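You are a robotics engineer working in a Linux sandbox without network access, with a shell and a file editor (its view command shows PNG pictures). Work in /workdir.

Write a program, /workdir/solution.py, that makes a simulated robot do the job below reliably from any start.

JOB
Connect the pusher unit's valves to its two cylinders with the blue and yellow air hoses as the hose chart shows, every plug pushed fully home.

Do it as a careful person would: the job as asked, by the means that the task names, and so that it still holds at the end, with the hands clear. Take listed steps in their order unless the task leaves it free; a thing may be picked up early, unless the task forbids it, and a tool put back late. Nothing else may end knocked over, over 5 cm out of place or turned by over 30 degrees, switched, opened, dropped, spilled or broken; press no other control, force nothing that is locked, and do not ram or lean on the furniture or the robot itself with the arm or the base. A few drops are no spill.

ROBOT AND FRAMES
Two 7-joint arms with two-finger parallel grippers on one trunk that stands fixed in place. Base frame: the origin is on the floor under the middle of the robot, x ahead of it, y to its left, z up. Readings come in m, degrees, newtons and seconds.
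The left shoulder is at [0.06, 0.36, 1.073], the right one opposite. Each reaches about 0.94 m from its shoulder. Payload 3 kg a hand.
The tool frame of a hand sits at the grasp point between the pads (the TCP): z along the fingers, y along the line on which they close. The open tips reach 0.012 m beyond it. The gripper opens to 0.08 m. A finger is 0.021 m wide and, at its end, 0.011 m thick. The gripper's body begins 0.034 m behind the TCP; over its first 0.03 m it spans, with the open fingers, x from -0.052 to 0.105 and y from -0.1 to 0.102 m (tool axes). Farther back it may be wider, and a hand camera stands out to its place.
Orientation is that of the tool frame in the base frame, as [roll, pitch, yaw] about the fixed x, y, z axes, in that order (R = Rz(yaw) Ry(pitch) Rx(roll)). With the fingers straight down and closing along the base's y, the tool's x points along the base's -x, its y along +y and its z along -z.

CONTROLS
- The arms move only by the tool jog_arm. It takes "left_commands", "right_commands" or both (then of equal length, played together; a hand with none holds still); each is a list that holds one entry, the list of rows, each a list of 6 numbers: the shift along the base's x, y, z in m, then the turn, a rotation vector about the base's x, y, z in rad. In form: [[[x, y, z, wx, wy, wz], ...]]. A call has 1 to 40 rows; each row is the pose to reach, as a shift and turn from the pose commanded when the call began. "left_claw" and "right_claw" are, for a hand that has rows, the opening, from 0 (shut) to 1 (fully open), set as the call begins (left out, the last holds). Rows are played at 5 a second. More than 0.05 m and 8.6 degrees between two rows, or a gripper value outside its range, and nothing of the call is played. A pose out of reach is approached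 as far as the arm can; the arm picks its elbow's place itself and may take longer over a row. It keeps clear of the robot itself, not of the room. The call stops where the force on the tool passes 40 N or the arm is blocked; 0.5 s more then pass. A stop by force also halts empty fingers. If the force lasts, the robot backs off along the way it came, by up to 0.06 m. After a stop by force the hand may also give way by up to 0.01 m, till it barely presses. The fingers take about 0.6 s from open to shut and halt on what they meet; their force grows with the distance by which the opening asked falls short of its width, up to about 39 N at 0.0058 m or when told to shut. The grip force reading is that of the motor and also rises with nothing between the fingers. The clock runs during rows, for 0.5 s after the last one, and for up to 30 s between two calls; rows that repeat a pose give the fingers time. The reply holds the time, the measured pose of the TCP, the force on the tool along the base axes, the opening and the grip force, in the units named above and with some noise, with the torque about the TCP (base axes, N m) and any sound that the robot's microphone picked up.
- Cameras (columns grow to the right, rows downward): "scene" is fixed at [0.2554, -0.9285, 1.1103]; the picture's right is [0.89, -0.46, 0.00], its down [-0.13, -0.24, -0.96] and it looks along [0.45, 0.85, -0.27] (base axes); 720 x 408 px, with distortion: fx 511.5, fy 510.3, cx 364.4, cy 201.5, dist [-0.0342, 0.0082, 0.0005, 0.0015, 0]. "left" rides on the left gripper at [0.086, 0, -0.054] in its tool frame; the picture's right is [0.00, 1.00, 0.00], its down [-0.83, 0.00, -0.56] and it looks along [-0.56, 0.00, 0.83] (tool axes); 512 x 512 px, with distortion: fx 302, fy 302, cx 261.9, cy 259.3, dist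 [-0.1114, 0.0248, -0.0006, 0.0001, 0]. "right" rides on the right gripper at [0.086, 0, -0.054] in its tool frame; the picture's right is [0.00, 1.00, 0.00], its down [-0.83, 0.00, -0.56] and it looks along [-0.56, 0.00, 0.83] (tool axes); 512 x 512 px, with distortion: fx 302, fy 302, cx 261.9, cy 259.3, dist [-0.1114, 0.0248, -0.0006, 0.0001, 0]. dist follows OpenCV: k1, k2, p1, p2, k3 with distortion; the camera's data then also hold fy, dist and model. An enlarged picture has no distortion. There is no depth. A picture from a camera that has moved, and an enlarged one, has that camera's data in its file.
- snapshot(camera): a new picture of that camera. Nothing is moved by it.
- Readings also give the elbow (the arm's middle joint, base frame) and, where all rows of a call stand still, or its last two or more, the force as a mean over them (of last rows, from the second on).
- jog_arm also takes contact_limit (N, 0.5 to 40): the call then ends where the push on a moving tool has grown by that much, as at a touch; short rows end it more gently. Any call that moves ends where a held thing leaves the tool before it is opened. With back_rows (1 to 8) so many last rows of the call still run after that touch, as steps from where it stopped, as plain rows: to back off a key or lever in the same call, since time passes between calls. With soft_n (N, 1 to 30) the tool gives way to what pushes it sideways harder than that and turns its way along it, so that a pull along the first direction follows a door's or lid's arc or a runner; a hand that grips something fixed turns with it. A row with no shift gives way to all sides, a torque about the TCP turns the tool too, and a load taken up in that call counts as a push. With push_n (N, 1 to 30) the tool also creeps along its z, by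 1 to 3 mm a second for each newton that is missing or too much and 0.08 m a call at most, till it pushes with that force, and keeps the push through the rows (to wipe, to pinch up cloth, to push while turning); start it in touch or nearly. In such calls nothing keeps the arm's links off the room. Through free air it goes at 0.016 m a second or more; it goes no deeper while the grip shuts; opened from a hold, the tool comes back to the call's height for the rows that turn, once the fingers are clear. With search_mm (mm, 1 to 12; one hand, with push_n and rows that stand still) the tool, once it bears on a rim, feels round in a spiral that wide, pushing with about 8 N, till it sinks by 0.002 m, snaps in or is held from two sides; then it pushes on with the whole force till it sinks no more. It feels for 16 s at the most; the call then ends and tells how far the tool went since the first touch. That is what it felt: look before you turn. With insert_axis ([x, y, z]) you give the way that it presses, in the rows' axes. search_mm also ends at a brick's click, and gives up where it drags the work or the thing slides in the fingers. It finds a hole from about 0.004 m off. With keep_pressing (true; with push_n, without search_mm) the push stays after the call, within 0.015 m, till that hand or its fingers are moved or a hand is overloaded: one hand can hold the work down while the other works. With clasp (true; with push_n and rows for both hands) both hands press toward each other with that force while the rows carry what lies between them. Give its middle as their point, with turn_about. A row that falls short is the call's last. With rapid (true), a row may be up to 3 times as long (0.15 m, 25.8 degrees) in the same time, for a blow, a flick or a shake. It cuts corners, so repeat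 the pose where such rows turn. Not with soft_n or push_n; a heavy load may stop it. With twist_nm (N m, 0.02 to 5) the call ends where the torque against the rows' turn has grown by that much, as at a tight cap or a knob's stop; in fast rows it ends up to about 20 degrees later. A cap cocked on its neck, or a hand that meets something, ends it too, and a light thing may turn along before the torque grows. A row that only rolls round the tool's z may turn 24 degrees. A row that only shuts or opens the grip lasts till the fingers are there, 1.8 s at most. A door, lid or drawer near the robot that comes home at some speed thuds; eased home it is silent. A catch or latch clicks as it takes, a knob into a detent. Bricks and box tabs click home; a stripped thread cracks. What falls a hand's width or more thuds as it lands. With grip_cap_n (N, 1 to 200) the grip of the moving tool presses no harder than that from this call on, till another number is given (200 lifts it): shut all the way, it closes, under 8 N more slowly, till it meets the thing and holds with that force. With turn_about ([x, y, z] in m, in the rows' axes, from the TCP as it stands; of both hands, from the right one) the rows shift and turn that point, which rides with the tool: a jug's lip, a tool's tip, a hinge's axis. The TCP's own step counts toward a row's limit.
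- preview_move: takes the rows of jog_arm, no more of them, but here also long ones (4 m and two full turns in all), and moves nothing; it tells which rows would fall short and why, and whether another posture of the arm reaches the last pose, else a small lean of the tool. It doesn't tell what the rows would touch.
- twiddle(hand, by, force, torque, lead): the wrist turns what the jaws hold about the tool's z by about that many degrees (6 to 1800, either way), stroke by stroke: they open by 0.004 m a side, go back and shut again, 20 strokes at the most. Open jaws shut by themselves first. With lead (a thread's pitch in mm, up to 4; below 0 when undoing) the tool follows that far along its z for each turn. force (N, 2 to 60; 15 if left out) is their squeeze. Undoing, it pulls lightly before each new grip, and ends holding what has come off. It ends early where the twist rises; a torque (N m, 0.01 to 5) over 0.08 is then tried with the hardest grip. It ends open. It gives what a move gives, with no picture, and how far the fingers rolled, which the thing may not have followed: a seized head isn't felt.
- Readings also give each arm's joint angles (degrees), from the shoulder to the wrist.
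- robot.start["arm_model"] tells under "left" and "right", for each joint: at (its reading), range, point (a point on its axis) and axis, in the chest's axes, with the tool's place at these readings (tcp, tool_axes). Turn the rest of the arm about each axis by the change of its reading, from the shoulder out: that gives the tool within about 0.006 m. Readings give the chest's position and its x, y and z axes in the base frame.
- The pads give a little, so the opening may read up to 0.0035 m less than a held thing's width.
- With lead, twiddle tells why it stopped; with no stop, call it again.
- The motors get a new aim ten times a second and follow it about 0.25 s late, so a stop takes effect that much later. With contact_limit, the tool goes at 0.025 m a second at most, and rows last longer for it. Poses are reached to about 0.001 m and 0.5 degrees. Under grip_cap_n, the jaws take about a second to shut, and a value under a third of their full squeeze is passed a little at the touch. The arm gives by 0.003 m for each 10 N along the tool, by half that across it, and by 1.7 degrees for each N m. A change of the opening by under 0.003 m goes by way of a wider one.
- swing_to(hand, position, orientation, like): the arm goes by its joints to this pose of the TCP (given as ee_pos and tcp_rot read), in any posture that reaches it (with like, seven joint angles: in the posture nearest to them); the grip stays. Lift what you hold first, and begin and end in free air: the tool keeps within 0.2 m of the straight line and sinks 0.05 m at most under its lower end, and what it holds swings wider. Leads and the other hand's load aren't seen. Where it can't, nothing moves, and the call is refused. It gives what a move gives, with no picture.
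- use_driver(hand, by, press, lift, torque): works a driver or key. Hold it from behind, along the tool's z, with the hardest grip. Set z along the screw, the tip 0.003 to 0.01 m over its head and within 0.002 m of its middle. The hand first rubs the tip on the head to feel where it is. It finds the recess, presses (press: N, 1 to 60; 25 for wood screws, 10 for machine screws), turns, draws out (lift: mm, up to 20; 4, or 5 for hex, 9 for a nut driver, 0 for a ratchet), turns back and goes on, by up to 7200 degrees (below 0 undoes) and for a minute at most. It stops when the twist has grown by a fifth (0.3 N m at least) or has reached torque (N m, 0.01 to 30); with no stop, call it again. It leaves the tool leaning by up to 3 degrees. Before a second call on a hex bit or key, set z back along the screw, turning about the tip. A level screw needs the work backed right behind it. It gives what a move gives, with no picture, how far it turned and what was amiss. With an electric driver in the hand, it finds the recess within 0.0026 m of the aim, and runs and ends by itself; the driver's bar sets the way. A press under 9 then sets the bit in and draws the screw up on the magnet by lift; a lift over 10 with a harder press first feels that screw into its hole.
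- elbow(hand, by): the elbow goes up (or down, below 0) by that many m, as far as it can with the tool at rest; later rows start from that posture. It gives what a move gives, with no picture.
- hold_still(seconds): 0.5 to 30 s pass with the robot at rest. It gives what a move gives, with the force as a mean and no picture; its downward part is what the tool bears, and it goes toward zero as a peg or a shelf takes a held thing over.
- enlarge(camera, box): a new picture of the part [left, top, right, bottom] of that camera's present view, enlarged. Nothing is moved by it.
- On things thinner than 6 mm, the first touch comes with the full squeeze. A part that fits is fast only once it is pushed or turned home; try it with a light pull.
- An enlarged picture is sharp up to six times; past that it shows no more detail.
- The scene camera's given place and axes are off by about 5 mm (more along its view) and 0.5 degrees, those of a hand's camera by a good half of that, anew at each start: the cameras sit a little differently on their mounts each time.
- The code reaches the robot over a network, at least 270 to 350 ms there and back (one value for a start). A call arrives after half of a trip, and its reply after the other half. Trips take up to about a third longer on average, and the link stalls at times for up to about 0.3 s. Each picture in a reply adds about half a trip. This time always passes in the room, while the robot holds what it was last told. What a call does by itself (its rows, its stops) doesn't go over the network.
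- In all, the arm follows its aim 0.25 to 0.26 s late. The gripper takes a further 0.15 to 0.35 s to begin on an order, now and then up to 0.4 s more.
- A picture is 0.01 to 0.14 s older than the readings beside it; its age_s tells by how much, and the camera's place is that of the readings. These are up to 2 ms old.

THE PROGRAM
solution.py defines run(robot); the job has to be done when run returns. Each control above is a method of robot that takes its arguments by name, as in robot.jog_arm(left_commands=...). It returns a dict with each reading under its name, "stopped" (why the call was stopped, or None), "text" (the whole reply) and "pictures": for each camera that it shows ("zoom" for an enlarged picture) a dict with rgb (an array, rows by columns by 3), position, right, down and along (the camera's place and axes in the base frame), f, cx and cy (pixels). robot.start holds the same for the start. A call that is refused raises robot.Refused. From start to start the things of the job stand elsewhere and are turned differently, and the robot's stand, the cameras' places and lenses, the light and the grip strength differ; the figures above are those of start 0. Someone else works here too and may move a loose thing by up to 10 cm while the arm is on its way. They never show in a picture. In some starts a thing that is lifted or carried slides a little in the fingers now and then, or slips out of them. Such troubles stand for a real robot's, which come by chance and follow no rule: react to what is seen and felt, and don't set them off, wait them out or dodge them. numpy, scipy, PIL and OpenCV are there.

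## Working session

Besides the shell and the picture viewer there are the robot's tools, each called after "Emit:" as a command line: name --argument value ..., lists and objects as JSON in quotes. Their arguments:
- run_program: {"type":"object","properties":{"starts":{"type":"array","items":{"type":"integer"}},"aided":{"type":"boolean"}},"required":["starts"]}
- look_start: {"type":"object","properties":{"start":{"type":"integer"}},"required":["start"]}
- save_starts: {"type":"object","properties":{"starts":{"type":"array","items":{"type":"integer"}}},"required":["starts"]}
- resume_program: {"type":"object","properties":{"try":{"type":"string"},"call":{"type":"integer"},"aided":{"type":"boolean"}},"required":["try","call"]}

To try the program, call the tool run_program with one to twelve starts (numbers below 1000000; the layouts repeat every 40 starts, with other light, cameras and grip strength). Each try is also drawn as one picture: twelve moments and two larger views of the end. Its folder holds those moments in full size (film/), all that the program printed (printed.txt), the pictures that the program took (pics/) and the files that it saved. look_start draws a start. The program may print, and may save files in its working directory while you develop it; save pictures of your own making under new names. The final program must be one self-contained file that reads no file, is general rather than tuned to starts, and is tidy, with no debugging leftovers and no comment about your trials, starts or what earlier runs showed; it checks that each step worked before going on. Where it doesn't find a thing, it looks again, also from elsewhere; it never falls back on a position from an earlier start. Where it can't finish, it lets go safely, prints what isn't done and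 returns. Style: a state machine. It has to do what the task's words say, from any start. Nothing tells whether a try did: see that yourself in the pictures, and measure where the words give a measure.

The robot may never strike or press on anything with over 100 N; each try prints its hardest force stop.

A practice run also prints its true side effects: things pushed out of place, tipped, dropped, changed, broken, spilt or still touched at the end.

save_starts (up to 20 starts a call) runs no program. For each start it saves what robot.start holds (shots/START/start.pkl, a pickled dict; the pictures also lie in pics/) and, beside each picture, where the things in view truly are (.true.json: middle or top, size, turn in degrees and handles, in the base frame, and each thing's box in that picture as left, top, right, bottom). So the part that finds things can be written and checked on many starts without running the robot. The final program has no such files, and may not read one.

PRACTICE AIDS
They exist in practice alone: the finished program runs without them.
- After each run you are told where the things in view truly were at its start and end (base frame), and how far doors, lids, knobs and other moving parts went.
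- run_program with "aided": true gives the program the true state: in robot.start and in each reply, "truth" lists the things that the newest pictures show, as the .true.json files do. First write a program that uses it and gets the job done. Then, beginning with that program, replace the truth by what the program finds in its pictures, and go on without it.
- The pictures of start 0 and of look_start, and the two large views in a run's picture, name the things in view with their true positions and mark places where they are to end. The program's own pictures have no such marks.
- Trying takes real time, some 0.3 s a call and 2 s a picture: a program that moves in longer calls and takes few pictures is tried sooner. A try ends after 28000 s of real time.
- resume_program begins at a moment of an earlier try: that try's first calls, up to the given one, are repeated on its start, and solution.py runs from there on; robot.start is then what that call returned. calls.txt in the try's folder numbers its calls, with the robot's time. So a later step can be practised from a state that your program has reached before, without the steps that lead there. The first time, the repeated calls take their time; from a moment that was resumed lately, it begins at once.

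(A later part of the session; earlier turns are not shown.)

```bash
cd /workdir; cat src/b4_plan.py
```

```text
# ---------------------------------------------------------------- choosing the next step

SLACK_LENGTH = 0.17             # the length over which the table's friction outweighs the tube's stiffness
PLUG_FRICTION = 3.5             # a plug drags so many times harder than a like length of tube
HALF_NODES = np.arange(2 * NODES - 1) / 2
THICKNESS = np.interp(np.minimum(HALF_NODES, HALF_NODES[::-1]), [0, 0.5, 2.5, 3.5], [0.006, 0.007, 0.007, TUBE_R])
# For either end of a hose: the share of a push at each node that it may have to go along with.
END_SHARES = np.interp(np.abs(np.arange(NODES) - [[0], [NODES - 1]]), [8, 18], [1.2, 0.7])
HARMLESS = 0.6                  # the harm that a connection may do without tidying being considered
WORTHWHILE = 0.45               # the least gain for which a hose is tidied
SKIM = 0.0016                   # how far above the table the fingertips sweep
OVER_TUBES = 0.0048             # how much higher the fingertips are held to pass over a lying tube
HANG = 0.36                     # the height from which a hose that is held by one plug hangs clear of the table
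LANES = -0.11 - 0.01 * np.arange(12)    # the places in x at which the tail of a hanging hose may be laid down


def link_angles(nodes):
    steps = np.diff(nodes, axis=-2)
    return np.unwrap(np.arctan2(steps[..., 1], steps[..., 0]), axis=-1)


def drag(nodes, held, goals, anchored, aloft):
    """Where a springy hose on a rough table goes when one of its nodes is led straight to a goal.

    held and goals have one entry for each trial: the node's index and its new place. anchored: the first plug is
    in a port. aloft: so many nodes are lifted on either side of the held one.
    """
    index, links = np.arange(NODES), np.arange(NODES - 1)
    lever = LINK * ((links < index[:, None]).astype(float) - (links < held[:, None, None]))
    bends = np.diff(np.eye(NODES - 1), axis=0)
    springs = bends.T @ (np.where((links[:-1] < 2) | (links[:-1] > NODES - 5), 30, 1)[:, None] * bends) / LINK
    friction = np.where((index < 4) | (index > NODES - 5), PLUG_FRICTION, 1.0) * LINK / SLACK_LENGTH ** 3
    friction = friction * np.where((np.abs(index - held[:, None]) < aloft) | (anchored & (index < 11)), 0.05, 1.0)
    fixed = anchored & (index < 4)
    friction[:, fixed] = 1e5
    angles = np.tile(link_angles(nodes), (len(held), 1))
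    before = nodes
    for place in np.linspace(nodes[held], goals, 6)[1:, :, None]:
        slide = 0.02
        now = place + lever @ np.stack([np.cos(angles), np.sin(angles)], -1)
        for _ in range(4):
            weighted = np.swapaxes(lever * (friction / (slide + 0.001))[..., None], 1, 2)
            pull = weighted @ (now - before)
            slope = pull[..., 1] * np.cos(angles) - pull[..., 0] * np.sin(angles) + angles @ springs
            curve = (weighted @ lever) * np.cos(angles[:, None] - angles[..., None]) + springs + 3 * np.eye(NODES - 1)
            angles = angles - np.clip(np.linalg.solve(curve, slope[..., None])[..., 0], -0.6, 0.6)
            now = place + lever @ np.stack([np.cos(angles), np.sin(angles)], -1)
            slide = np.linalg.norm(now - before, axis=-1)
        before = np.where(fixed[:, None], nodes, now)
    return now


def table_poses(places, yaw, tilt):
    """Hand poses with the fingertips on the table."""
    return np.stack(np.broadcast_arrays(places[..., 0], places[..., 1], touch_height(tilt), yaw, tilt), -1)


def beside(poses, points):
    """How far points lie ahead of the hand and to its left."""
    offsets = points - poses[..., None, :2]
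    ahead = direction(poses[..., None, 3])
    return (offsets * ahead[..., :2]).sum(-1), offsets[..., 1] * ahead[..., 0] - offsets[..., 0] * ahead[..., 1]


def box_distance(*overhangs):
    """The distance from a box, below zero within it, given how far a point lies beyond it along each axis."""
    overhangs = np.stack(overhangs)
    return np.linalg.norm(np.maximum(overhangs, 0), axis=0) + np.minimum(overhangs.max(0), 0)


def halved(values):
    """Values at the nodes of each hose, with those half way between them put in."""
    doubled = np.repeat(values, 2, axis=-2)
    return (doubled[..., 1:, :] + doubled[..., :-1, :]) / 2


def as_complex(points):
    return (points[..., 0] + 1j * points[..., 1]).astype(np.complex64)


def touching(line, other):
    """From 0 to 1: whether two lines of nodes cross or lie against each other."""
    gaps = np.abs(as_complex(line)[..., :, None] - as_complex(other)[..., None, :])
    return np.clip((0.015 - gaps.min((-1, -2))) / 0.006, 0, 1)


def pushed(before, after):
    """How far the ends of a hose were pushed ahead, which is less sure than pulling."""
    outward = (before[[0, -1]] - before[[3, -4]]) / (3 * LINK)
    return np.maximum(((after - before)[..., [0, -1], :] * outward).sum(-1), 0)


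def outwardness(moves):
    """How much of these moves (complex: x, y) may turn into a move toward the table's edge."""
    return np.maximum(-moves.real, 0) + 0.25 * np.abs(moves.imag)


def plug_grip(nodes, node):
    """The hand's pose for gripping the plug at this node so that it can be pushed into a port."""
    along = nodes[..., node - 1, :] - nodes[..., node + 1, :]
    along = along if node == GRIP_NODES[0] else -along
    return table_poses(nodes[..., node, :], np.degrees(np.arctan2(along[..., 1], along[..., 0])), TILT)


def twisted(nodes, seated):
    """Whether the tail of a hose that sits in this port curls away from the partner, so that it would end crossed."""
    angles = link_angles(nodes)
    return (angles[..., -1] - angles[..., 0]) * (PORTS[PARTNER[seated]][0] - PORTS[seated][0]) > 0


def laying_way(start, port, lane):
    """Hand poses that lift a hose by one plug till it hangs free, swing it over to the port's half of the unit
    and lay it down, so that its tail will lie out to that side on the lane once the plug is in."""
    side, share = np.sign(PORTS[port][0]), np.linspace(0, 1, 10)
    arc = share * np.pi / 2
    across = min(abs(PORTS[port][0]), 0.054) + 0.21 - 0.255 * np.sin(arc)
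    laying = np.stack([np.full_like(arc, lane + 0.025), side * across, 0.04 + 0.235 * np.cos(arc),
                       side * (36 * share ** 2 - 84), TILT * (2 * share - 1)], -1)
    top = np.array([np.clip(start[0], -0.17, -0.12), np.clip(start[1], -0.3, 0.22 if start[3] > 0 else 0.08),
                    HANG, start[3], TILT])
    middle = (top + at_height(laying[0], HANG)) / 2
    middle[[0, 1, 4]] = middle[0] + 0.06 * direction(middle[3])[0], min(middle[1], 0.1), TILT
    over_lane = [at_height(laying[0], HANG), at_height(laying[0], 0.32)]
    return np.r_[[at_height(start, 0.035), top, middle], over_lane, laying]


def tail_grip(port, lane):
    """The hand's pose at the free plug of a hose that has been laid down and plugged into this port."""
    side = np.sign(PORTS[PARTNER[port]][0] - PORTS[port][0])
    return table_poses(np.array([lane, PORTS[port][0] + 0.275 * side]), 90 * side, TILT)


@lru_cache(None)
def laid(port, lane):
    """Where that hose lies."""
    line = np.c_[PLUG_NODES[0] - LINK * np.arange(NODES), np.full(NODES, PORTS[port][0])]
    return drag(line, np.array(GRIP_NODES[1:]), tail_grip(port, lane)[None, :2], True, NODES)[0]


@lru_cache(None)
def loop(port):
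    """Where the finished hose from this port to its partner lies."""
    half = (PORTS[PARTNER[port]][0] - PORTS[port][0]) / 2
    run = np.clip((np.arange(NODES - 1) - (NODES - 2) / 2) * LINK / (0.04 + 1.2 * abs(half)), -1, 1)
    steps = direction(180 - np.sign(half) * 90 * (1 + np.sin(run * np.pi / 2)))[:, :2]
    line = np.r_[[[0, 0]], np.cumsum(LINK * steps, axis=0)]
    return line * [0.96, 2 * half / line[-1, 1]] + [PLUG_NODES[0], PORTS[port][0]]


def short_of(margin, enough, width):
    """From 0 to 1: whether the margin is less than enough."""
    return 0.5 - 0.5 * np.tanh((margin - enough) / width)


@dataclass
class Step:
    """The fingers go down at grip, to a node of the hose. They then bring its plug to the port (connect), push home
    a plug that sticks in the port (reseat), carry the node to the goal (shift) or sweep, shut, along the table to
    the goal (rake). A loose hose is laid out along the lane on its way to the port. wipe: the fingers have to
    roll the tube clear of what lies behind it before they can rake it."""
    kind: str
    hose: Hose
    node: int
    grip: np.ndarray
    goal: np.ndarray
    port: str = None
    lane: float = LANES[5]
    worth: float = 0.0
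    peril: float = 0.0
    wipe: bool = False


class Planner:
    """Weighs each possible step by the layout that it would leave.

    In a good layout each unfinished hose lies well back from the table's edge and has a plug that the fingers can
    get at, and will still get at when the other hoses are in place.
    """

    def __init__(self, bench, hoses, setbacks, tidied, rng):
        self.bench, self.hoses, self.setbacks, self.tidied, self.rng = bench, hoses, setbacks, tidied, rng
        nodes = np.array([hose.nodes() for hose in hoses])
        self.layout, self.heights = nodes[..., :2], nodes[..., 2]
        self.tops = halved(nodes)[..., 2] + THICKNESS - TABLE
        self.lying = self.heights < TABLE + 0.016
        self.ports = [hose.ports for hose in hoses]
        self.anchored = np.array([bool(ends[0]) for ends in self.ports])
        self.unfinished = np.array([not all(ends) for ends in self.ports])
        self.above = np.zeros((len(hoses), len(hoses)))     # the chance that the second hose lies on the first
        for k, hose in enumerate(hoses):
            for _, j, chance in hose.burdens:
                self.above[k, j] = max(self.above[k, j], chance)
        self.troubles_now = self.troubles(self.layout[None], self.ports)[0]
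        self.stuck = [hose.doubtful or not all(hose.plugs) for hose in hoses]

    def finger_rooms(self, poses, layouts, hose, node):
        """The room between the fingers' footprint and each piece of hose, but for the piece that they take."""
        ahead, left = beside(poses[:, None], halved(layouts))
        room = box_distance(np.abs(ahead) - 0.013, np.abs(left) - GAP / 2 - 0.0115) - THICKNESS - 0.001
        room[:, hose] += np.abs(HALF_NODES - np.reshape(node, (-1, 1))) < 4
        return room

    def finger_margin(self, poses, *where):
        """The least of that room, among the pieces that the fingertips don't pass over."""
        tips = poses[:, 2] - touch_height(poses[:, 4])
        return (self.finger_rooms(poses, *where) + (self.tops < tips[:, None, None] + 0.003)).min((1, 2))

    def tip_rooms(self, poses):
        """For each hose: its room beside the shut, tilted fingertips, whose raised front edge may overhang it."""
        ahead, left = beside(poses[:, None], halved(self.layout))
        up = np.minimum(self.tops - THICKNESS, 0.012) + TABLE - poses[:, 2, None, None] - SKIM
        tilt = np.radians(poses[:, 4, None, None])
        across, down = ahead * np.cos(tilt) + up * np.sin(tilt), ahead * np.sin(tilt) - up * np.cos(tilt)
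        return (box_distance(np.abs(across) - 0.0105, np.abs(left) - 0.0125, down - 0.012) - THICKNESS).min(2)

    def reach_margin(self, poses):
        return np.minimum(self.bench.hand_margin(poses), self.bench.table_margin(poses) - 0.006)

    def plug_trouble(self, layouts, k, node):
        """About how many steps of tidying it takes till this plug can be gripped."""
        grip = plug_grip(layouts[:, k], node)
        reach = self.reach_margin(grip)
        rooms = self.finger_rooms(grip, layouts, k, node)
        tall = self.tops > OVER_TUBES + 0.003
        return (short_of(reach, 0.001, 0.006) + np.clip(-10 * reach, 0, 1.5)
                + 0.7 * short_of(rooms.min((1, 2)), 0.002, 0.007) + 0.5 * short_of(rooms[:, tall].min(1), 0.002, 0.007))

    def hose_trouble(self, layouts, k, seated, to_come):
        """The like for a whole hose, of which one plug will do; to_come: the loops that may cover it later."""
        nodes = layouts[:, k]
        if seated:
            plugs = self.plug_trouble(layouts, k, GRIP_NODES[1]) + 1.5 * twisted(nodes, seated)
        else:
            gaps = np.linalg.norm(nodes[:, GRIP_NODES, None] - to_come, axis=-1).min(-1, initial=1).T
            x, y = nodes[:, GRIP_NODES].T
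            inside = (np.abs(y) < 0.2) & (x > -0.16) & (len(to_come) > 0)
            each = [self.plug_trouble(layouts, k, node) for node in GRIP_NODES]
            each = np.array(each) + 0.6 * np.maximum(short_of(gaps, 0.03, 0.015), inside)
            plugs = 0.92 * each.min(0) + 0.08 * np.minimum(each.max(0), 2)
        return plugs + self.danger(nodes, seated)

    def danger(self, nodes, seated):
        """The trouble of lying near the table's edge, over it or on other things."""
        brink = np.maximum(self.bench.edge + 0.04 - nodes[..., 0].min(-1), 0) / 0.03
        astray = 6 * np.maximum(0.005 - self.bench.table_margin(nodes[..., 4 * bool(seated):, :]), 0).sum(-1)
        return astray + brink * np.minimum(brink, 2) * (0.4 if seated else 1.0)

    def shoves(self, layouts, share):
        """How far toward the edge each node may be taken along by the other hoses on their way to these layouts.
        share: how much of its way a hose passes on to one that doesn't lie on top of it."""
        places, moves = as_complex(self.layout), as_complex(layouts - self.layout)
        shoves = np.zeros(moves.shape)
        for k, j in permutations(range(len(places)), 2):
            if self.unfinished[j] and moves[:, k].any():
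                way = np.abs(moves[:, k, :, None])
                heading = moves[:, k, :, None] / (way + 1e-9)
                offsets = (places[j] - places[k, :, None]) * heading.conj()
                met = (np.abs(offsets.imag) < 0.008) & (offsets.real > -0.008)
                rest = met * np.clip(way - offsets.real + 0.006, 0, way) * outwardness(heading)
                shoves[:, j] = np.maximum(shoves[:, j], max(share, self.above[k, j]) * rest.max(1))
        return shoves

    def overhangs(self, shoves):
        """How far each hose may come to stick out over the table's edge through these shoves."""
        ends = (shoves[..., None, :] * END_SHARES).max(-1)
        return np.clip(self.bench.edge + 0.015 + ends - self.layout[:, [0, -1], 0], 0, 2 * ends).max(-1)

    def peril(self, overhangs):
        """A loose hose whose plug passes the edge slides off the table; a plugged one can be fetched back."""
        return (np.where(self.anchored, 18, 60 + 3000 * overhangs) * overhangs * self.unfinished).sum(-1)

    def troubles(self, layouts, ports):
        troubles = np.zeros(layouts.shape[:2])
        done = {port for ends in ports if all(ends) for port in ends}
        to_come = [loop(valve) for valve in VALVES if valve not in done]
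        to_come = np.reshape(to_come if len(to_come) > 1 else [], (-1, 2))[::2]
        for k, ends in enumerate(ports):
            if not all(ends):
                troubles[:, k] = self.hose_trouble(layouts, k, ends[0], to_come)
        return troubles

    def repeats(self, steps, kind, poses):
        """How many of these steps were of this kind and began near these poses."""
        return sum((np.linalg.norm(poses[..., :2] - step.grip[:2], axis=-1) < 0.015) * 1.0
                   for step in steps if step.kind == kind) + np.zeros(poses.shape[:-1])

    def connections(self):
        filled = self.bench.filled
        for k, hose in enumerate(self.hoses):
            seated = hose.ports[0]
            if seated:
                ports = [] if hose.doubtful or PARTNER[seated] in filled else [PARTNER[seated]]
            else:
                ports = [pair[0] for pair in CHART if PORTS[pair[0]][1] == hose.colour and not filled & set(pair)]
            for end, node in enumerate(GRIP_NODES):
                if not hose.plugs[end] or hose.ports[end] or not ports:
                    continue
                grip = plug_grip(self.layout[k], node)
                if not self.lying[k, node] or self.repeats(self.setbacks, "connect", grip) > 1:
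                    self.stuck[k] = True
                elif min(self.reach_margin(grip), self.finger_margin(grip[None], self.layout[None], k, node)) > 0:
                    yield from (self.connection(port, k, node, grip) for port in ports)

    def connection(self, port, k, node, grip):
        """The step that brings this plug to the port; its worth is less the harm that the finished hose would do."""
        hose, seated = self.hoses[k], self.ports[k][0]
        layout, ports = self.layout.copy(), list(self.ports)
        layout[k], ports[k] = loop(port), (port, PARTNER[port])
        troubles = self.troubles(layout[None], ports)[0]
        harm = np.maximum(troubles - self.troubles_now, 0).sum() + 0.5 * self.repeats(self.setbacks, "connect", grip)
        burden = (self.above[k] * np.where(self.unfinished, 1.0, 0.3)).sum()
        if seated:
            layout[k] = loop(seated) - np.linspace(0, [STANDOFF, 0], NODES)
            peril = self.peril(self.overhangs(self.shoves(layout[None], 0.55)))[0]
            harm += 0.1 * troubles.sum() + 1.5 * burden + 1.5 * twisted(self.layout[k], seated)
            return Step("connect", hose, node, grip, grip, port, worth=-harm - peril, peril=peril)
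        shoves = 0.02 * touching(self.layout[k], self.layout) * (np.arange(len(ports)) != k) + 0.04 * self.above[k]
        peril = self.peril(self.overhangs(shoves[:, None]))
        layouts = np.repeat(self.layout[None], len(LANES), 0)
        layouts[:, k] = [laid(port, lane) for lane in LANES]
        tails = np.convolve(self.hose_trouble(layouts, k, port, ()), [0.15, 0.22, 0.26, 0.22, 0.15], "valid")
        burden += 2.5 * (self.anchored & self.unfinished) @ touching(self.layout[k], self.layout[:, 12:])
        harm += 0.1 + 0.25 * troubles.sum() + burden + 0.7 * tails.min() - self.danger(self.layout[k], seated)
        return Step("connect", hose, node, grip, grip, port, LANES[2 + tails.argmin()], -harm - peril, peril)

    def weigh(self, kind, k, nodes, grips, goals, layouts, risk, doubt):
        """These ways to tidy as steps, each with its gain. k and nodes tell where each one takes hold; a hose
        may end farther out than foreseen, by the share doubt of its way."""
        moved = np.linalg.norm(layouts - self.layout, axis=-1)
        kink = np.degrees(np.abs(np.diff(link_angles(layouts) - link_angles(self.layout), axis=-1))).max((1, 2))
        freed = np.clip(moved[:, self.stuck][..., GRIP_NODES].max((1, 2), initial=0) / 0.05, 0, 1)
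        shoves = self.shoves(layouts, 1.0 if kind == "rake" else 0.3)
        upset = np.minimum(25 * shoves[:, self.anchored].max(2, initial=0), 0.6).sum(1)
        if kind == "rake":
            shoves = np.maximum(shoves, 0.85 * outwardness(as_complex(layouts - self.layout)))
        unsure = np.reshape(doubt, (-1, 1, 1)) * np.minimum(moved, 0.08 + 0.4 * np.maximum(moved - 0.08, 0))
        overhangs = np.minimum(self.bench.edge + 0.02 + unsure - layouts[..., 0], unsure).max(2)
        risk = (risk + 0.5 * self.repeats(self.setbacks, kind, grips) + 0.15 * self.repeats(self.tidied, kind, grips)
                + 0.03 * np.maximum(kink - 12, 0) + 300 * moved[:, self.anchored, :4].max((1, 2), initial=0)
                + 0.5 * np.linalg.norm(goals[:, :2] - grips[:, :2], axis=1) + np.abs(goals[:, 3] - grips[:, 3]) / 400
                + upset + self.peril(np.maximum(overhangs, self.overhangs(shoves))))
        worth = (self.troubles_now - self.troubles(layouts, self.ports)).sum(1) + 0.8 * freed - risk
        return [Step(kind, self.hoses[k[i]], nodes[i], grips[i], goals[i], worth=worth[i]) for i in range(len(k))]

    def search(self, try_out, trials, spread):
        """The steps that come of these trials, and of more trials scattered round the best of them."""
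        trials, steps = try_out(trials, 300)
        if not steps:
            return []
        best = trials[np.argsort([-step.worth for step in steps])[:8]]
        trials = np.tile(best, (100, 1))
        return steps + try_out(trials + spread * self.rng.standard_normal(trials.shape), 120)[1]

    def holds(self, k):
        """The nodes of a hose that can be gripped, with the hand's poses there; its plugs come up more often.
        A plug is thick enough to be gripped with the fingertips above the tubes around it."""
        hose, line = self.hoses[k], self.layout[k]
        last = NODES - 6 if all(hose.plugs) else min(len(hose.path) // 2, NODES - 6)
        holds = [(node, 0.0, 0.0) for node in range(min(18, last - 4) if hose.ports[0] else 6, last)]
        holds += [(node, tilt, tips) for node, plug in zip(GRIP_NODES, hose.plugs) if plug and not plug.port
                  for tilt in (0.0, TILT) for tips in (0.0, OVER_TUBES)] * 8
        nodes, tilts, tips = np.repeat(np.reshape(holds, (-1, 3)), 2, axis=0).T
        nodes = nodes.astype(int)
        along = line[nodes + 1] - line[nodes - 1]
        yaws = wrap(np.degrees(np.arctan2(along[:, 1], along[:, 0])) + 180 * (np.arange(len(nodes)) % 2))
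        grips = table_poses(line[nodes], yaws, tilts)
        grips[:, 2] += np.maximum(tips, self.heights[k, nodes] - TABLE - 0.008)
        room = np.minimum(self.reach_margin(grips), self.finger_margin(grips, self.layout[None], k, nodes))
        usable = room > np.where(np.isin(nodes, GRIP_NODES), 0, 0.002)
        return nodes[usable], grips[usable]

    def shifts(self, k):
        """Ways to carry a plug or a piece of tube of hose k to another place. A trial is a hold and a move.
        The hand turns as the hose would by itself, since a hose that is turned by force swings far. The tail of a
        hose that is plugged in has to end well to one side, or it springs out over the table's edge."""
        line, seated = self.layout[k], self.ports[k][0]
        hold_nodes, hold_grips = self.holds(k)

        def try_out(trials, count):
            nodes, grips = hold_nodes[trials[:, 0].astype(int)], hold_grips[trials[:, 0].astype(int)]
            places = grips[:, :2] + trials[:, 1:]
            good = ((self.bench.table_margin(places) > 0.03) & (places[:, 0] > self.bench.edge + 0.035)
                    & (np.linalg.norm(trials[:, 1:], axis=1) > 0.015))
            if seated:
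                good &= np.linalg.norm(places - line[3], axis=1) < 0.92 * LINK * (nodes - 3)
                good &= np.abs(places[:, 1] - line[0, 1]) > 0.23 - LINK * (GRIP_NODES[1] - nodes) * 0.8
            trials, nodes, grips, places = (values[good][:count] for values in (trials, nodes, grips, places))
            if not len(trials):
                return trials, []
            layouts = np.repeat(self.layout[None], len(nodes), 0)
            layouts[:, k] = drag(line, nodes, places, bool(seated), 7)
            swings = (link_angles(layouts[:, k]) - link_angles(line))[np.arange(len(nodes)), nodes]
            goals = table_poses(places, grips[:, 3] + wrap(np.degrees(swings)), grips[:, 4])
            by_plug = np.isin(nodes, GRIP_NODES)
            goals[:, 2] += OVER_TUBES * (by_plug & (grips[:, 2] > goals[:, 2] + 0.002))
            nearer = (np.linalg.norm(grips[:, None, :2] - line[[0, -1]], axis=-1)
                      - np.linalg.norm(places[:, None] - line[[0, -1]], axis=-1)) * [not seated, 1]
            lengths = np.c_[nodes, NODES - 1 - nodes] / NODES
            risk = (9 * (np.maximum(nearer, pushed(line, layouts[:, k])) * lengths ** 2).sum(1) + 0.5 * ~by_plug
                    + 15 * (grips[:, 2] - touch_height(grips[:, 4])))
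            if seated:
                risk += 25 * np.maximum(0.23 - np.abs(layouts[:, k, GRIP_NODES[1], 1] - line[0, 1]), 0)
            way = np.linspace(grips[:, :2], places, 20, axis=1)
            for j, ends in enumerate(self.ports):
                if j != k and ends[0]:
                    risk += 0.2 * touching(way, self.layout[j])
            good = (self.bench.hand_margin(goals) > 0.002) & (self.finger_margin(goals, layouts, k, nodes) > 0.002)
            steps = self.weigh("shift", np.full(len(nodes), k), nodes, grips, goals, layouts, risk,
                               np.where(by_plug, 0.25, 0.5))
            return trials[good], [step for step, usable in zip(steps, good) if usable]

        if not len(hold_nodes):
            return []
        moves = np.array([(0.04, 0.04), (0.07, 0.14)] * 1500) * self.rng.standard_normal((3000, 2))
        holds = self.rng.integers(len(hold_nodes), size=len(moves))
        return self.search(try_out, np.c_[holds, moves], (0, 0.012, 0.025))

    def rakes(self):
        """Ways to sweep what lies before the shut fingers toward the robot. A trial is a hose, its node,
        how far beyond that the fingers come down, their yaw and the length of the sweep."""
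        traced = np.array([NODES if all(hose.plugs) else len(hose.path) // 2 for hose in self.hoses])

        def try_out(trials, count):
            k, nodes = trials[:, 0].astype(int), np.clip(trials[:, 1], 4, NODES - 5).astype(int)
            beyond, yaws, lengths = trials[:, 2:].T
            ahead = direction(yaws)[:, :2]
            places = self.layout[k, nodes] + beyond[:, None] * ahead
            grips = table_poses(places, yaws, np.where(places[:, 0] > -0.06, RAKE_TILT, TILT))
            goals = table_poses(grips[:, :2] - lengths[:, None] * ahead, yaws, TILT)
            good = (self.lying[k, nodes] & (nodes < traced[k]) & (goals[:, 0] > self.bench.edge + 0.06)
                    & (beyond > -0.004) & (lengths > beyond + 0.015))
            rooms = self.tip_rooms(grips)
            own = np.arange(len(self.hoses)) == k[:, None]
            tight, room = (rooms[own] < 0.002), np.where(own, 1, rooms).min(1)
            good &= (room > -0.001) & ~(tight & (beyond > 0.011))
            good[good] = self.bench.hand_margin(np.linspace(grips[good], goals[good], 6)).min(0) > 0
            risk = 150 * np.maximum(0.003 - room, 0) + tight * (0.15 + 15 * (0.011 - beyond))
            trials, k, nodes, grips, goals, lengths, risk, tight = (
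                values[good][:count] for values in (trials, k, nodes, grips, goals, lengths, risk, tight))
            if not len(trials):
                return trials, []
            layouts = np.repeat(self.layout[None], len(k), 0)
            for j, line in enumerate(self.layout):
                ahead, left = beside(grips, line)
                swept = (np.abs(left) < 0.0125) & (ahead < 0.006 * (k == j)[:, None] - 0.001)
                depth = np.where(swept, ahead + lengths[:, None] + 0.009, -1)
                hit = np.flatnonzero(depth.max(1) > 0)
                if all(self.ports[j]):
                    risk[hit] += 1.5
                elif len(hit):
                    held = depth[hit].argmax(1)
                    ends = line[held] - depth[hit, held, None] * direction(grips[hit, 3])[:, :2]
                    layouts[hit, j] = drag(line, held, ends, bool(self.ports[j][0]), 0)
                    risk[hit] += np.where((held > 3) & (held < NODES - 4) & self.lying[j, held], 0.1, 1.5)
            steps = self.weigh("rake", k, nodes, grips, goals, layouts, risk, 0.25)
            for step, wipe in zip(steps, tight):
                step.wipe = wipe
            return trials, steps

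        hoses = self.rng.choice([k for k, ends in enumerate(self.ports) if not all(ends)], 3000)
        sweeps = self.rng.uniform((4, -0.004, -35, 0.03), (NODES - 4, 0.024, 35, 0.16), (len(hoses), 4))
        sweeps[::2, 2] *= 0.1
        return self.search(try_out, np.c_[hoses, sweeps], (0, 2, 0.002, 5, 0.015))

    def choose(self):
        """Connects where that does no harm, else tidies; the longer it has tidied, the more a step has to gain."""
        connect = max(self.connections(), key=lambda step: step.worth, default=None)
        if connect and -connect.worth < HARMLESS:
            return connect
        tidying = [step for k, ends in enumerate(self.ports) if not all(ends) for step in self.shifts(k)]
        tidy = max(tidying + self.rakes(), key=lambda step: step.worth, default=None)
        if not (connect and tidy):
            return connect or tidy
        needed = WORTHWHILE + 0.01 * len(self.tidied) ** 2 + max(0.2 * connect.worth, -0.5) - 0.8 * connect.peril
        return tidy if tidy.worth > needed else connect
```

```bash
cd /workdir; cat src/b_view.py src/b3_bench.py src/c_arm.py; cat dev/hook.py; cat dev/t30.py
```

```text
# ---------------------------------------------------------------- pictures

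class View:
    """A picture of the hand camera, with the camera's frame and the tool's."""

    def __init__(self, picture, camera, tool):
        self.rgb = np.asarray(picture["rgb"])
        self.camera, self.tool = camera, tool
        self.K = np.array([[picture["f"], 0, picture["cx"]],
                           [0, picture.get("fy", picture["f"]), picture["cy"]], [0, 0, 1.0]])
        self.dist = np.array(picture.get("dist", np.zeros(5)), float)
        self.masks = None
        self.clear = np.ones(self.rgb.shape[:2], np.float32)

    def project(self, points, camera=None):
        c = (camera or self.camera).inner(points)
        depth = np.maximum(c[..., 2], 1e-3)
        x, y = c[..., 0] / depth, c[..., 1] / depth
        r2 = np.minimum(x * x + y * y, 3.0)
        k1, k2, p1, p2, k3 = self.dist
        g = 1 + r2 * (k1 + r2 * (k2 + r2 * k3))
        u = x * g + 2 * p1 * x * y + p2 * (r2 + 2 * x * x)
        v = y * g + p1 * (r2 + 2 * y * y) + 2 * p2 * x * y
        return np.stack([self.K[0, 0] * u + self.K[0, 2], self.K[1, 1] * v + self.K[1, 2]], -1)

    def rays(self, pixels):
        flat = cv2.undistortPointsIter(np.asarray(pixels, float).reshape(-1, 1, 2), self.K, self.dist,
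                                       None, None, (cv2.TERM_CRITERIA_COUNT, 20, 0)).reshape(-1, 2)
        return np.c_[flat, np.ones(len(flat))] @ self.camera.R.T

    def pixel_size(self, point):
        return self.camera.inner(point)[..., 2] / self.K[0, 0]

    def hide_hand(self, opening):
        """Marks the pixels that the hand's own fingers and body cover."""
        half = opening / 2
        parts = [box_corners((-0.03, 0.022), (y, y + 0.04), (-0.045, -0.032)) for y in np.arange(-0.1, 0.1, 0.04)]
        for side in (-1, 1):
            pad = box_corners((-0.012, 0.012), (side * (half - 0.002), side * (half + 0.014)), (-0.008, 0.014))
            root = box_corners((-0.012, 0.012), (side * (half + 0.002), side * (half + 0.028)), (-0.036, -0.02))
            parts.append(np.r_[pad, root])
        for part in parts:
            outline = cv2.convexHull(np.round(self.project(self.tool.outer(part))).astype(np.int32))
            cv2.fillConvexPoly(self.clear, outline, 0.0)

    def classify(self, gains):
        """How blue and how yellow each pixel is, from 0 to 1, once the colour cast is taken out."""
        rgb = cv2.GaussianBlur(self.rgb.astype(np.float32), (0, 0), 0.6) * gains.astype(np.float32)
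        r, g, b = rgb[..., 0], rgb[..., 1], rgb[..., 2]
        light = rgb.max(-1) + 12.0
        blue = (b - 0.7 * g - 0.3 * r) / light
        yellow = np.minimum(r - b, 3 * (r - 0.85 * g)) / light
        self.masks = [np.clip((blue - 0.06) / 0.26, 0, 1), np.clip((yellow - 0.08) / 0.32, 0, 1)]

    def greenness(self):
        """How green each pixel is, whatever the light's colour; 0 on the hoses and the hand."""
        r, g, b = np.moveaxis(cv2.blur(self.rgb.astype(np.float32), (3, 3)) + 3.0, -1, 0)
        return np.log(g * g / (r * b)) * (np.maximum(*self.masks) < 0.3) * self.clear


def sample(image, pixels):
    """The image's values at these pixels, interpolated; 0 outside it."""
    pixels = np.asarray(pixels, np.float32)
    flat = pixels.reshape(-1, 2)
    padded = np.zeros(((len(flat) // 512 + 1) * 512, 2), np.float32)
    padded[:len(flat)] = flat
    values = cv2.remap(image, padded.reshape(-1, 512, 2), None, cv2.INTER_LINEAR)
    return values.reshape((-1,) + image.shape[2:])[:len(flat)].reshape(pixels.shape[:-1] + image.shape[2:])


def colour_gains(view):
    """Channel gains that bring the green table, the commonest greenish thing in view, to its own colour."""
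    rgb = cv2.blur(view.rgb.astype(np.float32), (5, 5))[view.clear > 0] + 1.0
    green = np.log(rgb[:, 1] ** 2 / (rgb[:, 0] * rgb[:, 2]))
    table = (green > 0.2) & (np.abs(np.log(rgb[:, 0] / rgb[:, 2])) < 0.5)
    if table.mean() < 0.05:
        return np.ones(3)
    colour = np.median(rgb[table] / rgb[table, 1:2], axis=0)
    cast = np.sqrt(colour[2] / colour[0] / 1.05)
    return np.array([cast, 1.0, 1.0 / cast])


# ---------------------------------------------------------------- finding the unit

def round_spots(view):
    """Middles, diameters and colours of the small round blue and yellow spots."""
    spots = []
    for colour in (BLUE, YELLOW):
        mask = ((view.masks[colour] > 0.5) & (view.clear > 0)).astype(np.uint8)
        for contour in cv2.findContours(mask, cv2.RETR_EXTERNAL, cv2.CHAIN_APPROX_NONE)[0]:
            hull = cv2.convexHull(contour)
            m = cv2.moments(hull)
            _, radius = cv2.minEnclosingCircle(hull)
            if m["m00"] > 12 and m["m00"] > 0.4 * np.pi * radius ** 2:
                spots.append((m["m10"] / m["m00"], m["m01"] / m["m00"], 2 * radius + 1, colour))
    return np.array(spots).reshape(-1, 4)


def find_port_row(view):
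    """The unit's frame from one picture: the level row of rings with the right colours, gaps and sizes."""
    spots = round_spots(view)
    if len(spots) < 5:
        return None
    rays = view.rays(spots[:, :2])
    drop = rays[:, :2] / np.maximum(-rays[:, 2:], 1e-3)
    places = np.array([port_place(name) for name in PORTS])
    colours = np.array([colour for _, colour in PORTS.values()])
    best, best_score = None, 4.0
    for i, j in combinations(np.argsort(-drop[:, 1]), 2):
        across = drop[i] - drop[j]
        yaw = np.degrees(np.arctan2(-across[0], across[1]))
        for a, b in combinations(range(len(places)), 2):
            height = (places[a, 1] - places[b, 1]) / max(np.linalg.norm(across), 1e-6)
            if spots[i, 3] != colours[a] or spots[j, 3] != colours[b] or b - a < 3 or not 0.1 < height < 0.7:
                continue
            axes = turn("z", yaw)
            unit = Frame(view.camera.p + np.r_[drop[i], -1.0] * height - axes @ places[a], axes)
            points = unit.outer(places)
            size = 2 * RING_R / view.pixel_size(points)
            miss = np.linalg.norm(view.project(points)[:, None] - spots[:, :2], axis=2) / size[:, None]
            alike = (spots[:, 3] == colours[:, None]) & (np.abs(spots[:, 2] / size[:, None] - 1) < 0.35)
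            score = np.where(alike, np.clip(1 - (miss / 0.35) ** 2, 0, 1), 0).max(1).sum()
            if score > best_score:
                best, best_score = unit, score
    return best


def ring_middle(view, unit, name):
    """The pixel at the middle of a port's ring, from the ring's outer edge; None unless it is all in sight."""
    angles = np.linspace(0, 2 * np.pi, 48, endpoint=False)
    spokes = np.c_[0 * angles, np.cos(angles), np.sin(angles)]
    radii = np.linspace(0.7, 1.35, 40)
    middle = port_place(name)
    spots = round_spots(view)
    spots = spots[spots[:, 3] == PORTS[name][1]]
    expected = view.project(unit.outer(middle))
    if not len(spots):
        return None
    found = spots[np.argmin(np.linalg.norm(spots[:, :2] - expected, axis=1)), :2]
    if np.linalg.norm(found - expected) * view.pixel_size(unit.outer(middle)) > 0.012:
        return None
    lines = view.project(unit.outer(middle + RING_R * radii[None, :, None] * spokes[:, None])) - expected
    rim = view.project(unit.outer(middle + RING_R * spokes)) - expected
    for _ in range(3):
        if sample(view.clear, found + lines).min() < 0.5:
            return None
        inside = sample(view.masks[PORTS[name][1]], found + lines)
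        reach = radii[0] + inside.mean(1) * (radii[-1] - radii[0])
        found = found + 2 * ((reach - reach.mean())[:, None] * rim).mean(0)
    return found if np.abs(reach - 1).max() < 0.3 and reach.std() < 0.08 else None


def calibrate(sightings, unit):
    """Fits the unit's frame and the camera's mounting error to sightings (view, port, pixel) of the rings."""
    def frames(q):
        return (Frame(unit.p + q[:3], unit.R @ turn("z", np.degrees(q[3]))),
                Frame(q[4:7], Rotation.from_rotvec(q[7:10]).as_matrix()))

    def misses(q):
        fitted, error = frames(q)
        pixels = [(view.project(fitted.outer(port_place(name)), view.camera @ error) - pixel) * 302 / view.K[0, 0]
                  for view, name, pixel in sightings]
        return np.r_[np.ravel(pixels), q[4:7] / 0.03, q[7:10] / 0.1]

    fit = least_squares(misses, np.zeros(10), loss="soft_l1", f_scale=0.3, x_scale=0.01)
    return frames(fit.x) + (np.median(np.abs(fit.fun[:-6])),)



# ---------------------------------------------------------------- the bench and the hand

# The unit as boxes: x range, y range and top.
UNIT_PARTS = [((0.002, 0.14), (-0.292, 0.292), -0.027), ((0.0, 0.11), (-0.262, 0.262), 0.012),
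              ((0.005, 0.11), (-0.268, 0.268), 0.026), ((0.017, 0.11), (-0.268, 0.268), 0.04),
              ((0.016, 0.09), (-0.072, 0.072), 0.050), ((0.13, 0.4), (-0.3, 0.3), 0.3)]
STRANGE_TOP = 0.05              # the height assumed for anything else that stands on the table

# Points on the underside of the hand's body, camera and fingers, in the tool frame.
HAND = np.r_[box_corners((-0.05, -0.035, -0.015, 0.01, 0.035), np.linspace(-0.103, 0.103, 9), [-0.034]),
             box_corners((0.07, 0.105), (-0.016, 0.016), [-0.048]),
             box_corners((-0.008, 0.0105), (-0.022, 0, 0.022), [0.01, -0.008]),
             box_corners((-0.0105, 0.0105), (-0.036, 0.036), [-0.025])]
TILT = 20.0                     # the hand's tilt at a port: its body then passes over the valve caps
RAKE_TILT = 27.0                # its tilt for reaching behind a hose that lies close to the unit
GRIP_BACK = 0.018               # how far behind its front a barrel is held
GAP = 0.022                     # the opening with which the fingers go round a plug or a tube
STANDOFF = 0.055                # how far before its port a carried plug is lined up


def touch_height(tilt):
    """The height of the TCP at which the fingertips touch the table."""
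    return TABLE + 0.012 * np.cos(np.radians(tilt)) + 0.0105 * np.abs(np.sin(np.radians(tilt)))


def at_height(poses, z):
    poses = np.array(poses, float)
    poses[..., 2] = z
    return poses


def signed_distance(inside):
    """Distance in cells from the marked region, below zero within it."""
    inside = inside.astype(np.uint8)
    return np.clip(cv2.distanceTransform(1 - inside, cv2.DIST_L2, 5) - cv2.distanceTransform(inside, cv2.DIST_L2, 5),
                   -200, 200)


class Bench:
    """Where the table is free, which ports are filled, what stands in the hand's way and how far the arm reaches."""
    ORIGIN = np.array([-0.45, -0.66, TABLE])
    CELL = 0.003
    SHAPE = (220, 440, 36)

    def __init__(self, views, shoulder, filled):
        self.shoulder, self.filled = shoulder, filled
        cells = np.stack(np.meshgrid(*map(np.arange, self.SHAPE[:2]), [0], indexing="ij"), -1)[:, :, 0]
        points = self.ORIGIN + self.CELL * cells
        x, y = points[..., 0], points[..., 1]
        before_unit = np.abs(y) < 0.3
        green = np.max([sample(view.greenness(), view.project(points)) for view in views], 0)
        green = (green > 0.58 * np.median(green[before_unit & (x > -0.2) & (x < 0)])).astype(np.uint8)
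        green = cv2.morphologyEx(green, cv2.MORPH_OPEN, np.ones((3, 3)))
        green = cv2.morphologyEx(green, cv2.MORPH_CLOSE, np.ones((11, 11))) > 0
        self.edge = edge = np.median(x[green.argmax(0), 0][before_unit[0]])
        table = np.where(before_unit, (x >= edge) & (x < 0), green & (x >= edge))
        height = np.where(table | before_unit | (x < edge + 0.02), TABLE - 1, STRANGE_TOP)
        plugs = [((-BARREL, 0), PORTS[name][0] + np.array([-BARREL_R, BARREL_R]), BARREL_R) for name in filled]
        for (x0, x1), (y0, y1), top in UNIT_PARTS + plugs:
            inside = (x >= x0 - 0.0005) & (x <= x1) & (y >= y0 - 0.0015) & (y <= y1 + 0.0015)
            height[inside] = np.maximum(height[inside], top)
        levels = TABLE + self.CELL * np.arange(self.SHAPE[2])
        self.free = self.CELL * np.dstack([signed_distance(height > z - 0.003) for z in levels])
        self.table = self.CELL * signed_distance(~table | (np.abs(y) > 0.43))

    def cells(self, points):
        cells = np.round((points - self.ORIGIN[:points.shape[-1]]) / self.CELL).astype(int)
        return tuple(np.moveaxis(np.clip(cells, 0, np.array(self.SHAPE[:points.shape[-1]]) - 1), -1, 0))

    def table_margin(self, points):
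        return self.table[self.cells(points[..., :2])]

    def hand_margin(self, poses):
        """For hand poses (x, y, z, yaw, tilt): the room to the nearest fixed thing or to the end of the reach."""
        axes = hand_axes(poses[..., 3], poses[..., 4])
        room = self.free[self.cells(poses[..., None, :3] + HAND @ np.swapaxes(axes, -1, -2))].min(-1) - 0.004
        fingers = axes[..., 2]
        arm = poses[..., :3] - 0.207 * fingers - self.shoulder
        axial = (arm * fingers).sum(-1)
        radial = np.linalg.norm(arm - axial[..., None] * fingers, axis=-1)
        reach = 0.705 - np.hypot(axial, radial - 0.088)
        bearing = np.degrees(np.arctan2(poses[..., 1] - self.shoulder[1], poses[..., 0] - self.shoulder[0]))
        twist = np.minimum(poses[..., 3] - bearing + 130, 170 - np.abs(poses[..., 3]))
        return np.minimum.reduce([room, reach, twist / 1500])


# ---------------------------------------------------------------- the arm

MOST_ROWS = 34                  # of one call, leaving a few for a hand that has to straighten up first


def hand_frame(pose):
    return Frame(np.asarray(pose[:3], float), hand_axes(pose[3], pose[4]))


class Arm:
    """Moves one arm to hand poses (x, y, z, yaw, tilt) in the work frame, and takes its camera's pictures."""

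    def __init__(self, robot, side):
        self.robot, self.side = robot, side
        self.reply = robot.start
        self.work = IDENTITY
        self.mount = tool_frame(robot.start, side).inverse() @ camera_frame(robot.start["pictures"][side])
        self.camera_error = IDENTITY
        self.gains = None
        self.heard = ""

    @property
    def frame(self):
        return self.work.inverse() @ tool_frame(self.reply, self.side)

    @property
    def pose(self):
        frame = self.frame
        yaw = np.degrees(np.arctan2(-frame.R[0, 1], frame.R[1, 1]))
        fingers = frame.R[:, 2]
        return np.r_[frame.p, yaw, np.degrees(np.arctan2(fingers @ direction(yaw), -fingers[2]))]

    @property
    def width(self):
        return self.reply[self.side + "_width"]

    def play(self, rows, **options):
        """One call through these poses; False if it was stopped or refused."""
        here = tool_frame(self.reply, self.side)
        frames = [self.work @ hand_frame(row) for row in rows]
        offsets = np.array([np.r_[frame.p - here.p, Rotation.from_matrix(frame.R @ here.R.T).as_rotvec()]
                            for frame in frames])
        parts = int(max(np.linalg.norm(offsets[0, :3]) / 0.045, np.degrees(np.linalg.norm(offsets[0, 3:])) / 8)) + 1
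        offsets = np.r_[np.linspace(0, offsets[0], parts + 1)[1:-1], offsets]
        try:
            self.reply = self.robot.jog_arm(**{self.side + "_commands": [offsets.tolist()]}, **options)
        except self.robot.Refused:
            return False
        self.listen(self.reply)
        return not self.reply["stopped"]

    def move(self, *poses, step=0.04, rest=1, **options):
        """Goes through the poses; False if it was stopped or fell short."""
        rows = [self.pose]
        for pose in np.array(poses, float):
            change = pose - rows[-1]
            count = max(np.linalg.norm(change[:3]) / step, np.linalg.norm(change[3:]) / 7.5, 1)
            rows += list(np.linspace(rows[-1], pose, int(np.ceil(count)) + 1)[1:])
        goal = rows[-1]
        rows = rows[1:] + [goal] * rest
        while rows:
            turned = np.abs(np.array(rows[:MOST_ROWS])[:, 3] - rows[0][3]) > 140
            count = turned.argmax() if turned.any() else MOST_ROWS
            if not self.play(rows[:count], **options):
                return False
            rows = rows[count:]
        miss = np.abs(self.pose - goal)
        return miss[:3].max() < 0.008 and miss[3:].max() < 4

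    def settle(self, pose, **options):
        """Goes to the pose and takes out what is left of the error."""
        for _ in range(3):
            if not self.move(pose, step=0.01, rest=2, **options):
                return False
            if np.abs(self.pose - pose)[:3].max() < 0.0005:
                break
        return True

    def listen(self, reply):
        self.heard += str(reply.get("heard", ""))
        return reply

    def set_opening(self, opening):
        self.play([self.pose] * 4, **self.claw(opening))

    def claw(self, opening):
        return {self.side + "_claw": opening / 0.08}

    def view(self, picture, hide_hand=True):
        given = self.work.inverse() @ camera_frame(picture)
        view = View(picture, given @ self.camera_error, given @ self.mount.inverse())
        if hide_hand:
            view.hide_hand(self.width)
        if self.gains is None:
            self.gains = colour_gains(view)
        view.classify(self.gains)
        return view

    def look(self):
        return self.view(self.listen(self.robot.snapshot(camera=self.side))["pictures"][self.side])

    def look_at(self, point, radius, hide_hand=True):
        """An enlarged picture of what lies within this radius of the point."""
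        lens = self.robot.start["pictures"][self.side]
        whole = View(lens, self.frame @ self.mount @ self.camera_error, self.frame)
        half = radius / whole.pixel_size(point)
        middle = np.clip(whole.project(point), half, np.array(whole.rgb.shape[1::-1]) - half - 1)
        box = [int(round(edge)) for edge in np.r_[middle - half, middle + half]]
        return self.view(self.listen(self.robot.enlarge(camera=self.side, box=box))["pictures"]["zoom"], hide_hand)


import pickle as _pk, time as _tm
_np=lambda a,d=4: np.round(np.asarray(a,float),d).tolist()
_LOG=[]; _SHORT=[]; _N=[0]
def _say(*a):
    with open('log.txt','a') as f: print(*a,file=f)
_play=Arm.play
def _play2(self,rows,**o):
    r=_play(self,rows,**o); rp=self.reply; _N[0]+=1
    _say('   play',_N[0],len(rows),'->',_np(rows[-1][:3]),_np(rows[-1][3:],1),'at',_np(self.pose[:3]),_np(self.pose[3:],1),'w',self.width,'F',rp[self.side+'_wrist_force'],o,'t',rp['clock'],(rp['stopped'] or '')[:100],rp.get('heard',''))
    return r
Arm.play=_play2
_view=Arm.view; _VIEWS=[]
def _view2(self,picture,hide_hand=True):
    v=_view(self,picture,hide_hand); _N[0]+=1; _VIEWS.append(dict(K=v.K,dist=v.dist,cam=(v.camera.p,v.camera.R),tool=(v.tool.p,v.tool.R),width=self.width,hide=hide_hand,gains=self.gains)); _say('   view',len(_VIEWS)-1,'call',_N[0]); return v
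Arm.view=_view2
_fit=fit_plug
def fit_plug(views,plug,*a,**k):
    r=_fit(views,plug,*a,**k)
    if len(views)==1:
        _say('   fit: d',_np(1000*plug.frame.inner(r.front),1),'tip',_np(1000*(plug.frame.inner(r.along(STEM))-[STEM,0,0]),1),'dh %.1f dp %.1f q %.2f'%(wrap(r.heading-plug.heading),r.pitch-plug.pitch,r.quality))
        _LOG.append(('fit',len(_VIEWS)-1,vars(plug).copy(),vars(r).copy()))
    return r
_fith=fit_held_plug
def fit_held_plug(view,plug):
    r=_fith(view,plug)
    _say('   held: d',_np(1000*plug.frame.inner(r.front),1),'tip',_np(1000*(plug.frame.inner(r.along(STEM))-[STEM,0,0]),1),'dp %.1f q %.2f'%(r.pitch-plug.pitch,r.quality))
    _LOG.append(('fit',len(_VIEWS)-1,vars(plug).copy(),vars(r).copy()))
    return r
MOST_STEPS=45
def _hd(h): return dict(plugs=[p and vars(p).copy() for p in h.plugs],path=h.path,cost=h.cost,doubtful=h.doubtful,burdens=list(h.burdens))
def _run(self):
    state=self.prepare; t0=_tm.time()
    try:
        while state:
            name=state.__name__; _say(name,'(call %d)'%_N[0]); c=_tm.process_time(); nxt=state()
            if name=='calibrate': _say('   unit',_np(self.arm.work.p),_np(self.arm.camera_error.p))
            if name=='survey':
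                _say('   hoses',[(h.colour,h.ports,int(h.cost),h.doubtful,all(h.plugs)) for h in self.hoses],'cpu %.1f'%(_tm.process_time()-c))
                _LOG.append(('survey',len(_VIEWS),[_hd(h) for h in self.hoses],set(self.latched)))
                if nxt==self.survey: _SHORT.append('?')
            if name=='plan' and nxt==self.approach:
                s=self.step; _say('   step',s.kind,s.hose.colour,s.hose.ports,s.node,_np(s.grip,3),s.goal is not None and _np(s.goal,3),s.port,'%.2f'%s.worth,'cpu %.1f'%(_tm.process_time()-c))
                _LOG.append(('step',s.kind+'L'*(s.kind=='connect' and self.hose_is_loose()),[i for i,h in enumerate(self.hoses) if h is s.hose][0],s.node,s.grip.copy(),None if s.port else s.goal,s.port,s.worth))
                _SHORT.append(' '+('tpTP'[(s.node in (2,32))+2*bool(s.hose.ports[0])] if s.kind=='shift' else 'wipe' if s.wipe else s.kind if s.kind!='connect' else s.port.replace('pusher ','').replace(' ','')))
            if nxt and nxt.__name__ in('set_back','take_back','withdraw','regrip') : _SHORT.append('[%s>%s]'%(name,nxt.__name__[:4]))
            state=nxt
    finally:
        _pk.dump((_LOG,_VIEWS),open('log.pkl','wb'))
        print(''.join(_SHORT),'| real %.0f'%(_tm.time()-t0))
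Job.run=_run

INJECT=False
if INJECT:
    _insp=Job.inspect; _K=[0]
    def _inspect(self):
        nxt=_insp(self)
        if nxt==self.line_up and self.attempts==0:
            k=_K[0]; _K[0]+=1
            dy,dz,dp=[(3,0,0),(0,0,0),(-1.7,0,0),(0,2.8,0),(0,0,6),(0,-1.7,0),(0,0,-6),(-2.5,-2.5,0)][k%8]
            self.held=Plug(self.held.colour,self.held.front,self.held.heading,self.held.pitch).moved(self.arm.frame)
            p=self.held; tip=p.along(STEM)+[0,dy/1000,dz/1000]; p.pitch+=dp; p.front=tip-STEM*direction(p.heading,p.pitch)
            self.held=p.moved(self.arm.frame.inverse()); _say('   inject',dy,dz,dp)
        return nxt
    _inspect.__name__='inspect'; Job.inspect=_inspect
# usage: t30.py OUT RUN:K ... : re-run the hose finder on logged surveys, compare with the log
import os; os.environ['OMP_NUM_THREADS']='1'; os.environ['OPENBLAS_NUM_THREADS']='1'
import sys,time; sys.path.insert(0,'/workdir/dev')
from logv import *
cv2.setNumThreads(1)
def desc(H): return ' '.join('%s%s%.0f%s%s'%('by'[h.colour],''.join(p.replace('pusher ','').replace(' ','')+':' for p in h.ports if p),h.cost,'' if all(h.plugs) else '-','?' if h.doubtful else '') for h in H)
def same(A,B): return len(A)==len(B) and all(any(a.colour==b.colour and a.plugs_shared(b)==sum(p is not None for p in a.plugs)==sum(p is not None for p in b.plugs) and a.doubtful==b.doubtful for b in B) for a in A)
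def job(spec):
    run,k=spec.split(':'); LOG,view,fs=load('runs/'+run); e=[e for e in LOG if e[0]=='survey'][int(k)]
    V=[view(i) for i in range(e[1]-4,e[1])]; V.sort(key=lambda v:v.camera.p[1]); old=hoses(e[2])
    B=L.Bench(V,np.array([0.06-0.7955,-0.18,0.2975]),L.filled_ports(V)); t=time.process_time(); H=L.find_hoses(V,B); t=time.process_time()-t
    im,px=draw(L,V,H,x=(0.03,-0.33),y=(0.42,-0.42),res=0.0018); cv2.putText(im,spec[-10:]+' '+desc(H),(3,im.shape[0]-5),0,0.36,(0,0,255),1,cv2.LINE_AA)
    return spec,same(old,H),desc(old),desc(H),t,im
if __name__=='__main__':
    import multiprocessing as mp; R=[]
    with mp.Pool(2) as p:
        for r in p.imap(job,sys.argv[2:]):
            R.append(r)
            if not r[1] or sys.argv[1]=='all': print(r[0],'|',r[2],'->',r[3],'| %.0fs'%r[4],flush=True)
    print(len(R),'same',sum(r[1] for r in R),'cpu max %.0f'%max(r[4] for r in R)); pickle.dump(R,open('/tmp/t30.pkl','wb'))
    ims=[r[5] for r in R if not r[1] or sys.argv[1]=='all']
    if ims: montage(ims[:24],4,'/workdir/dev/m.png')
```

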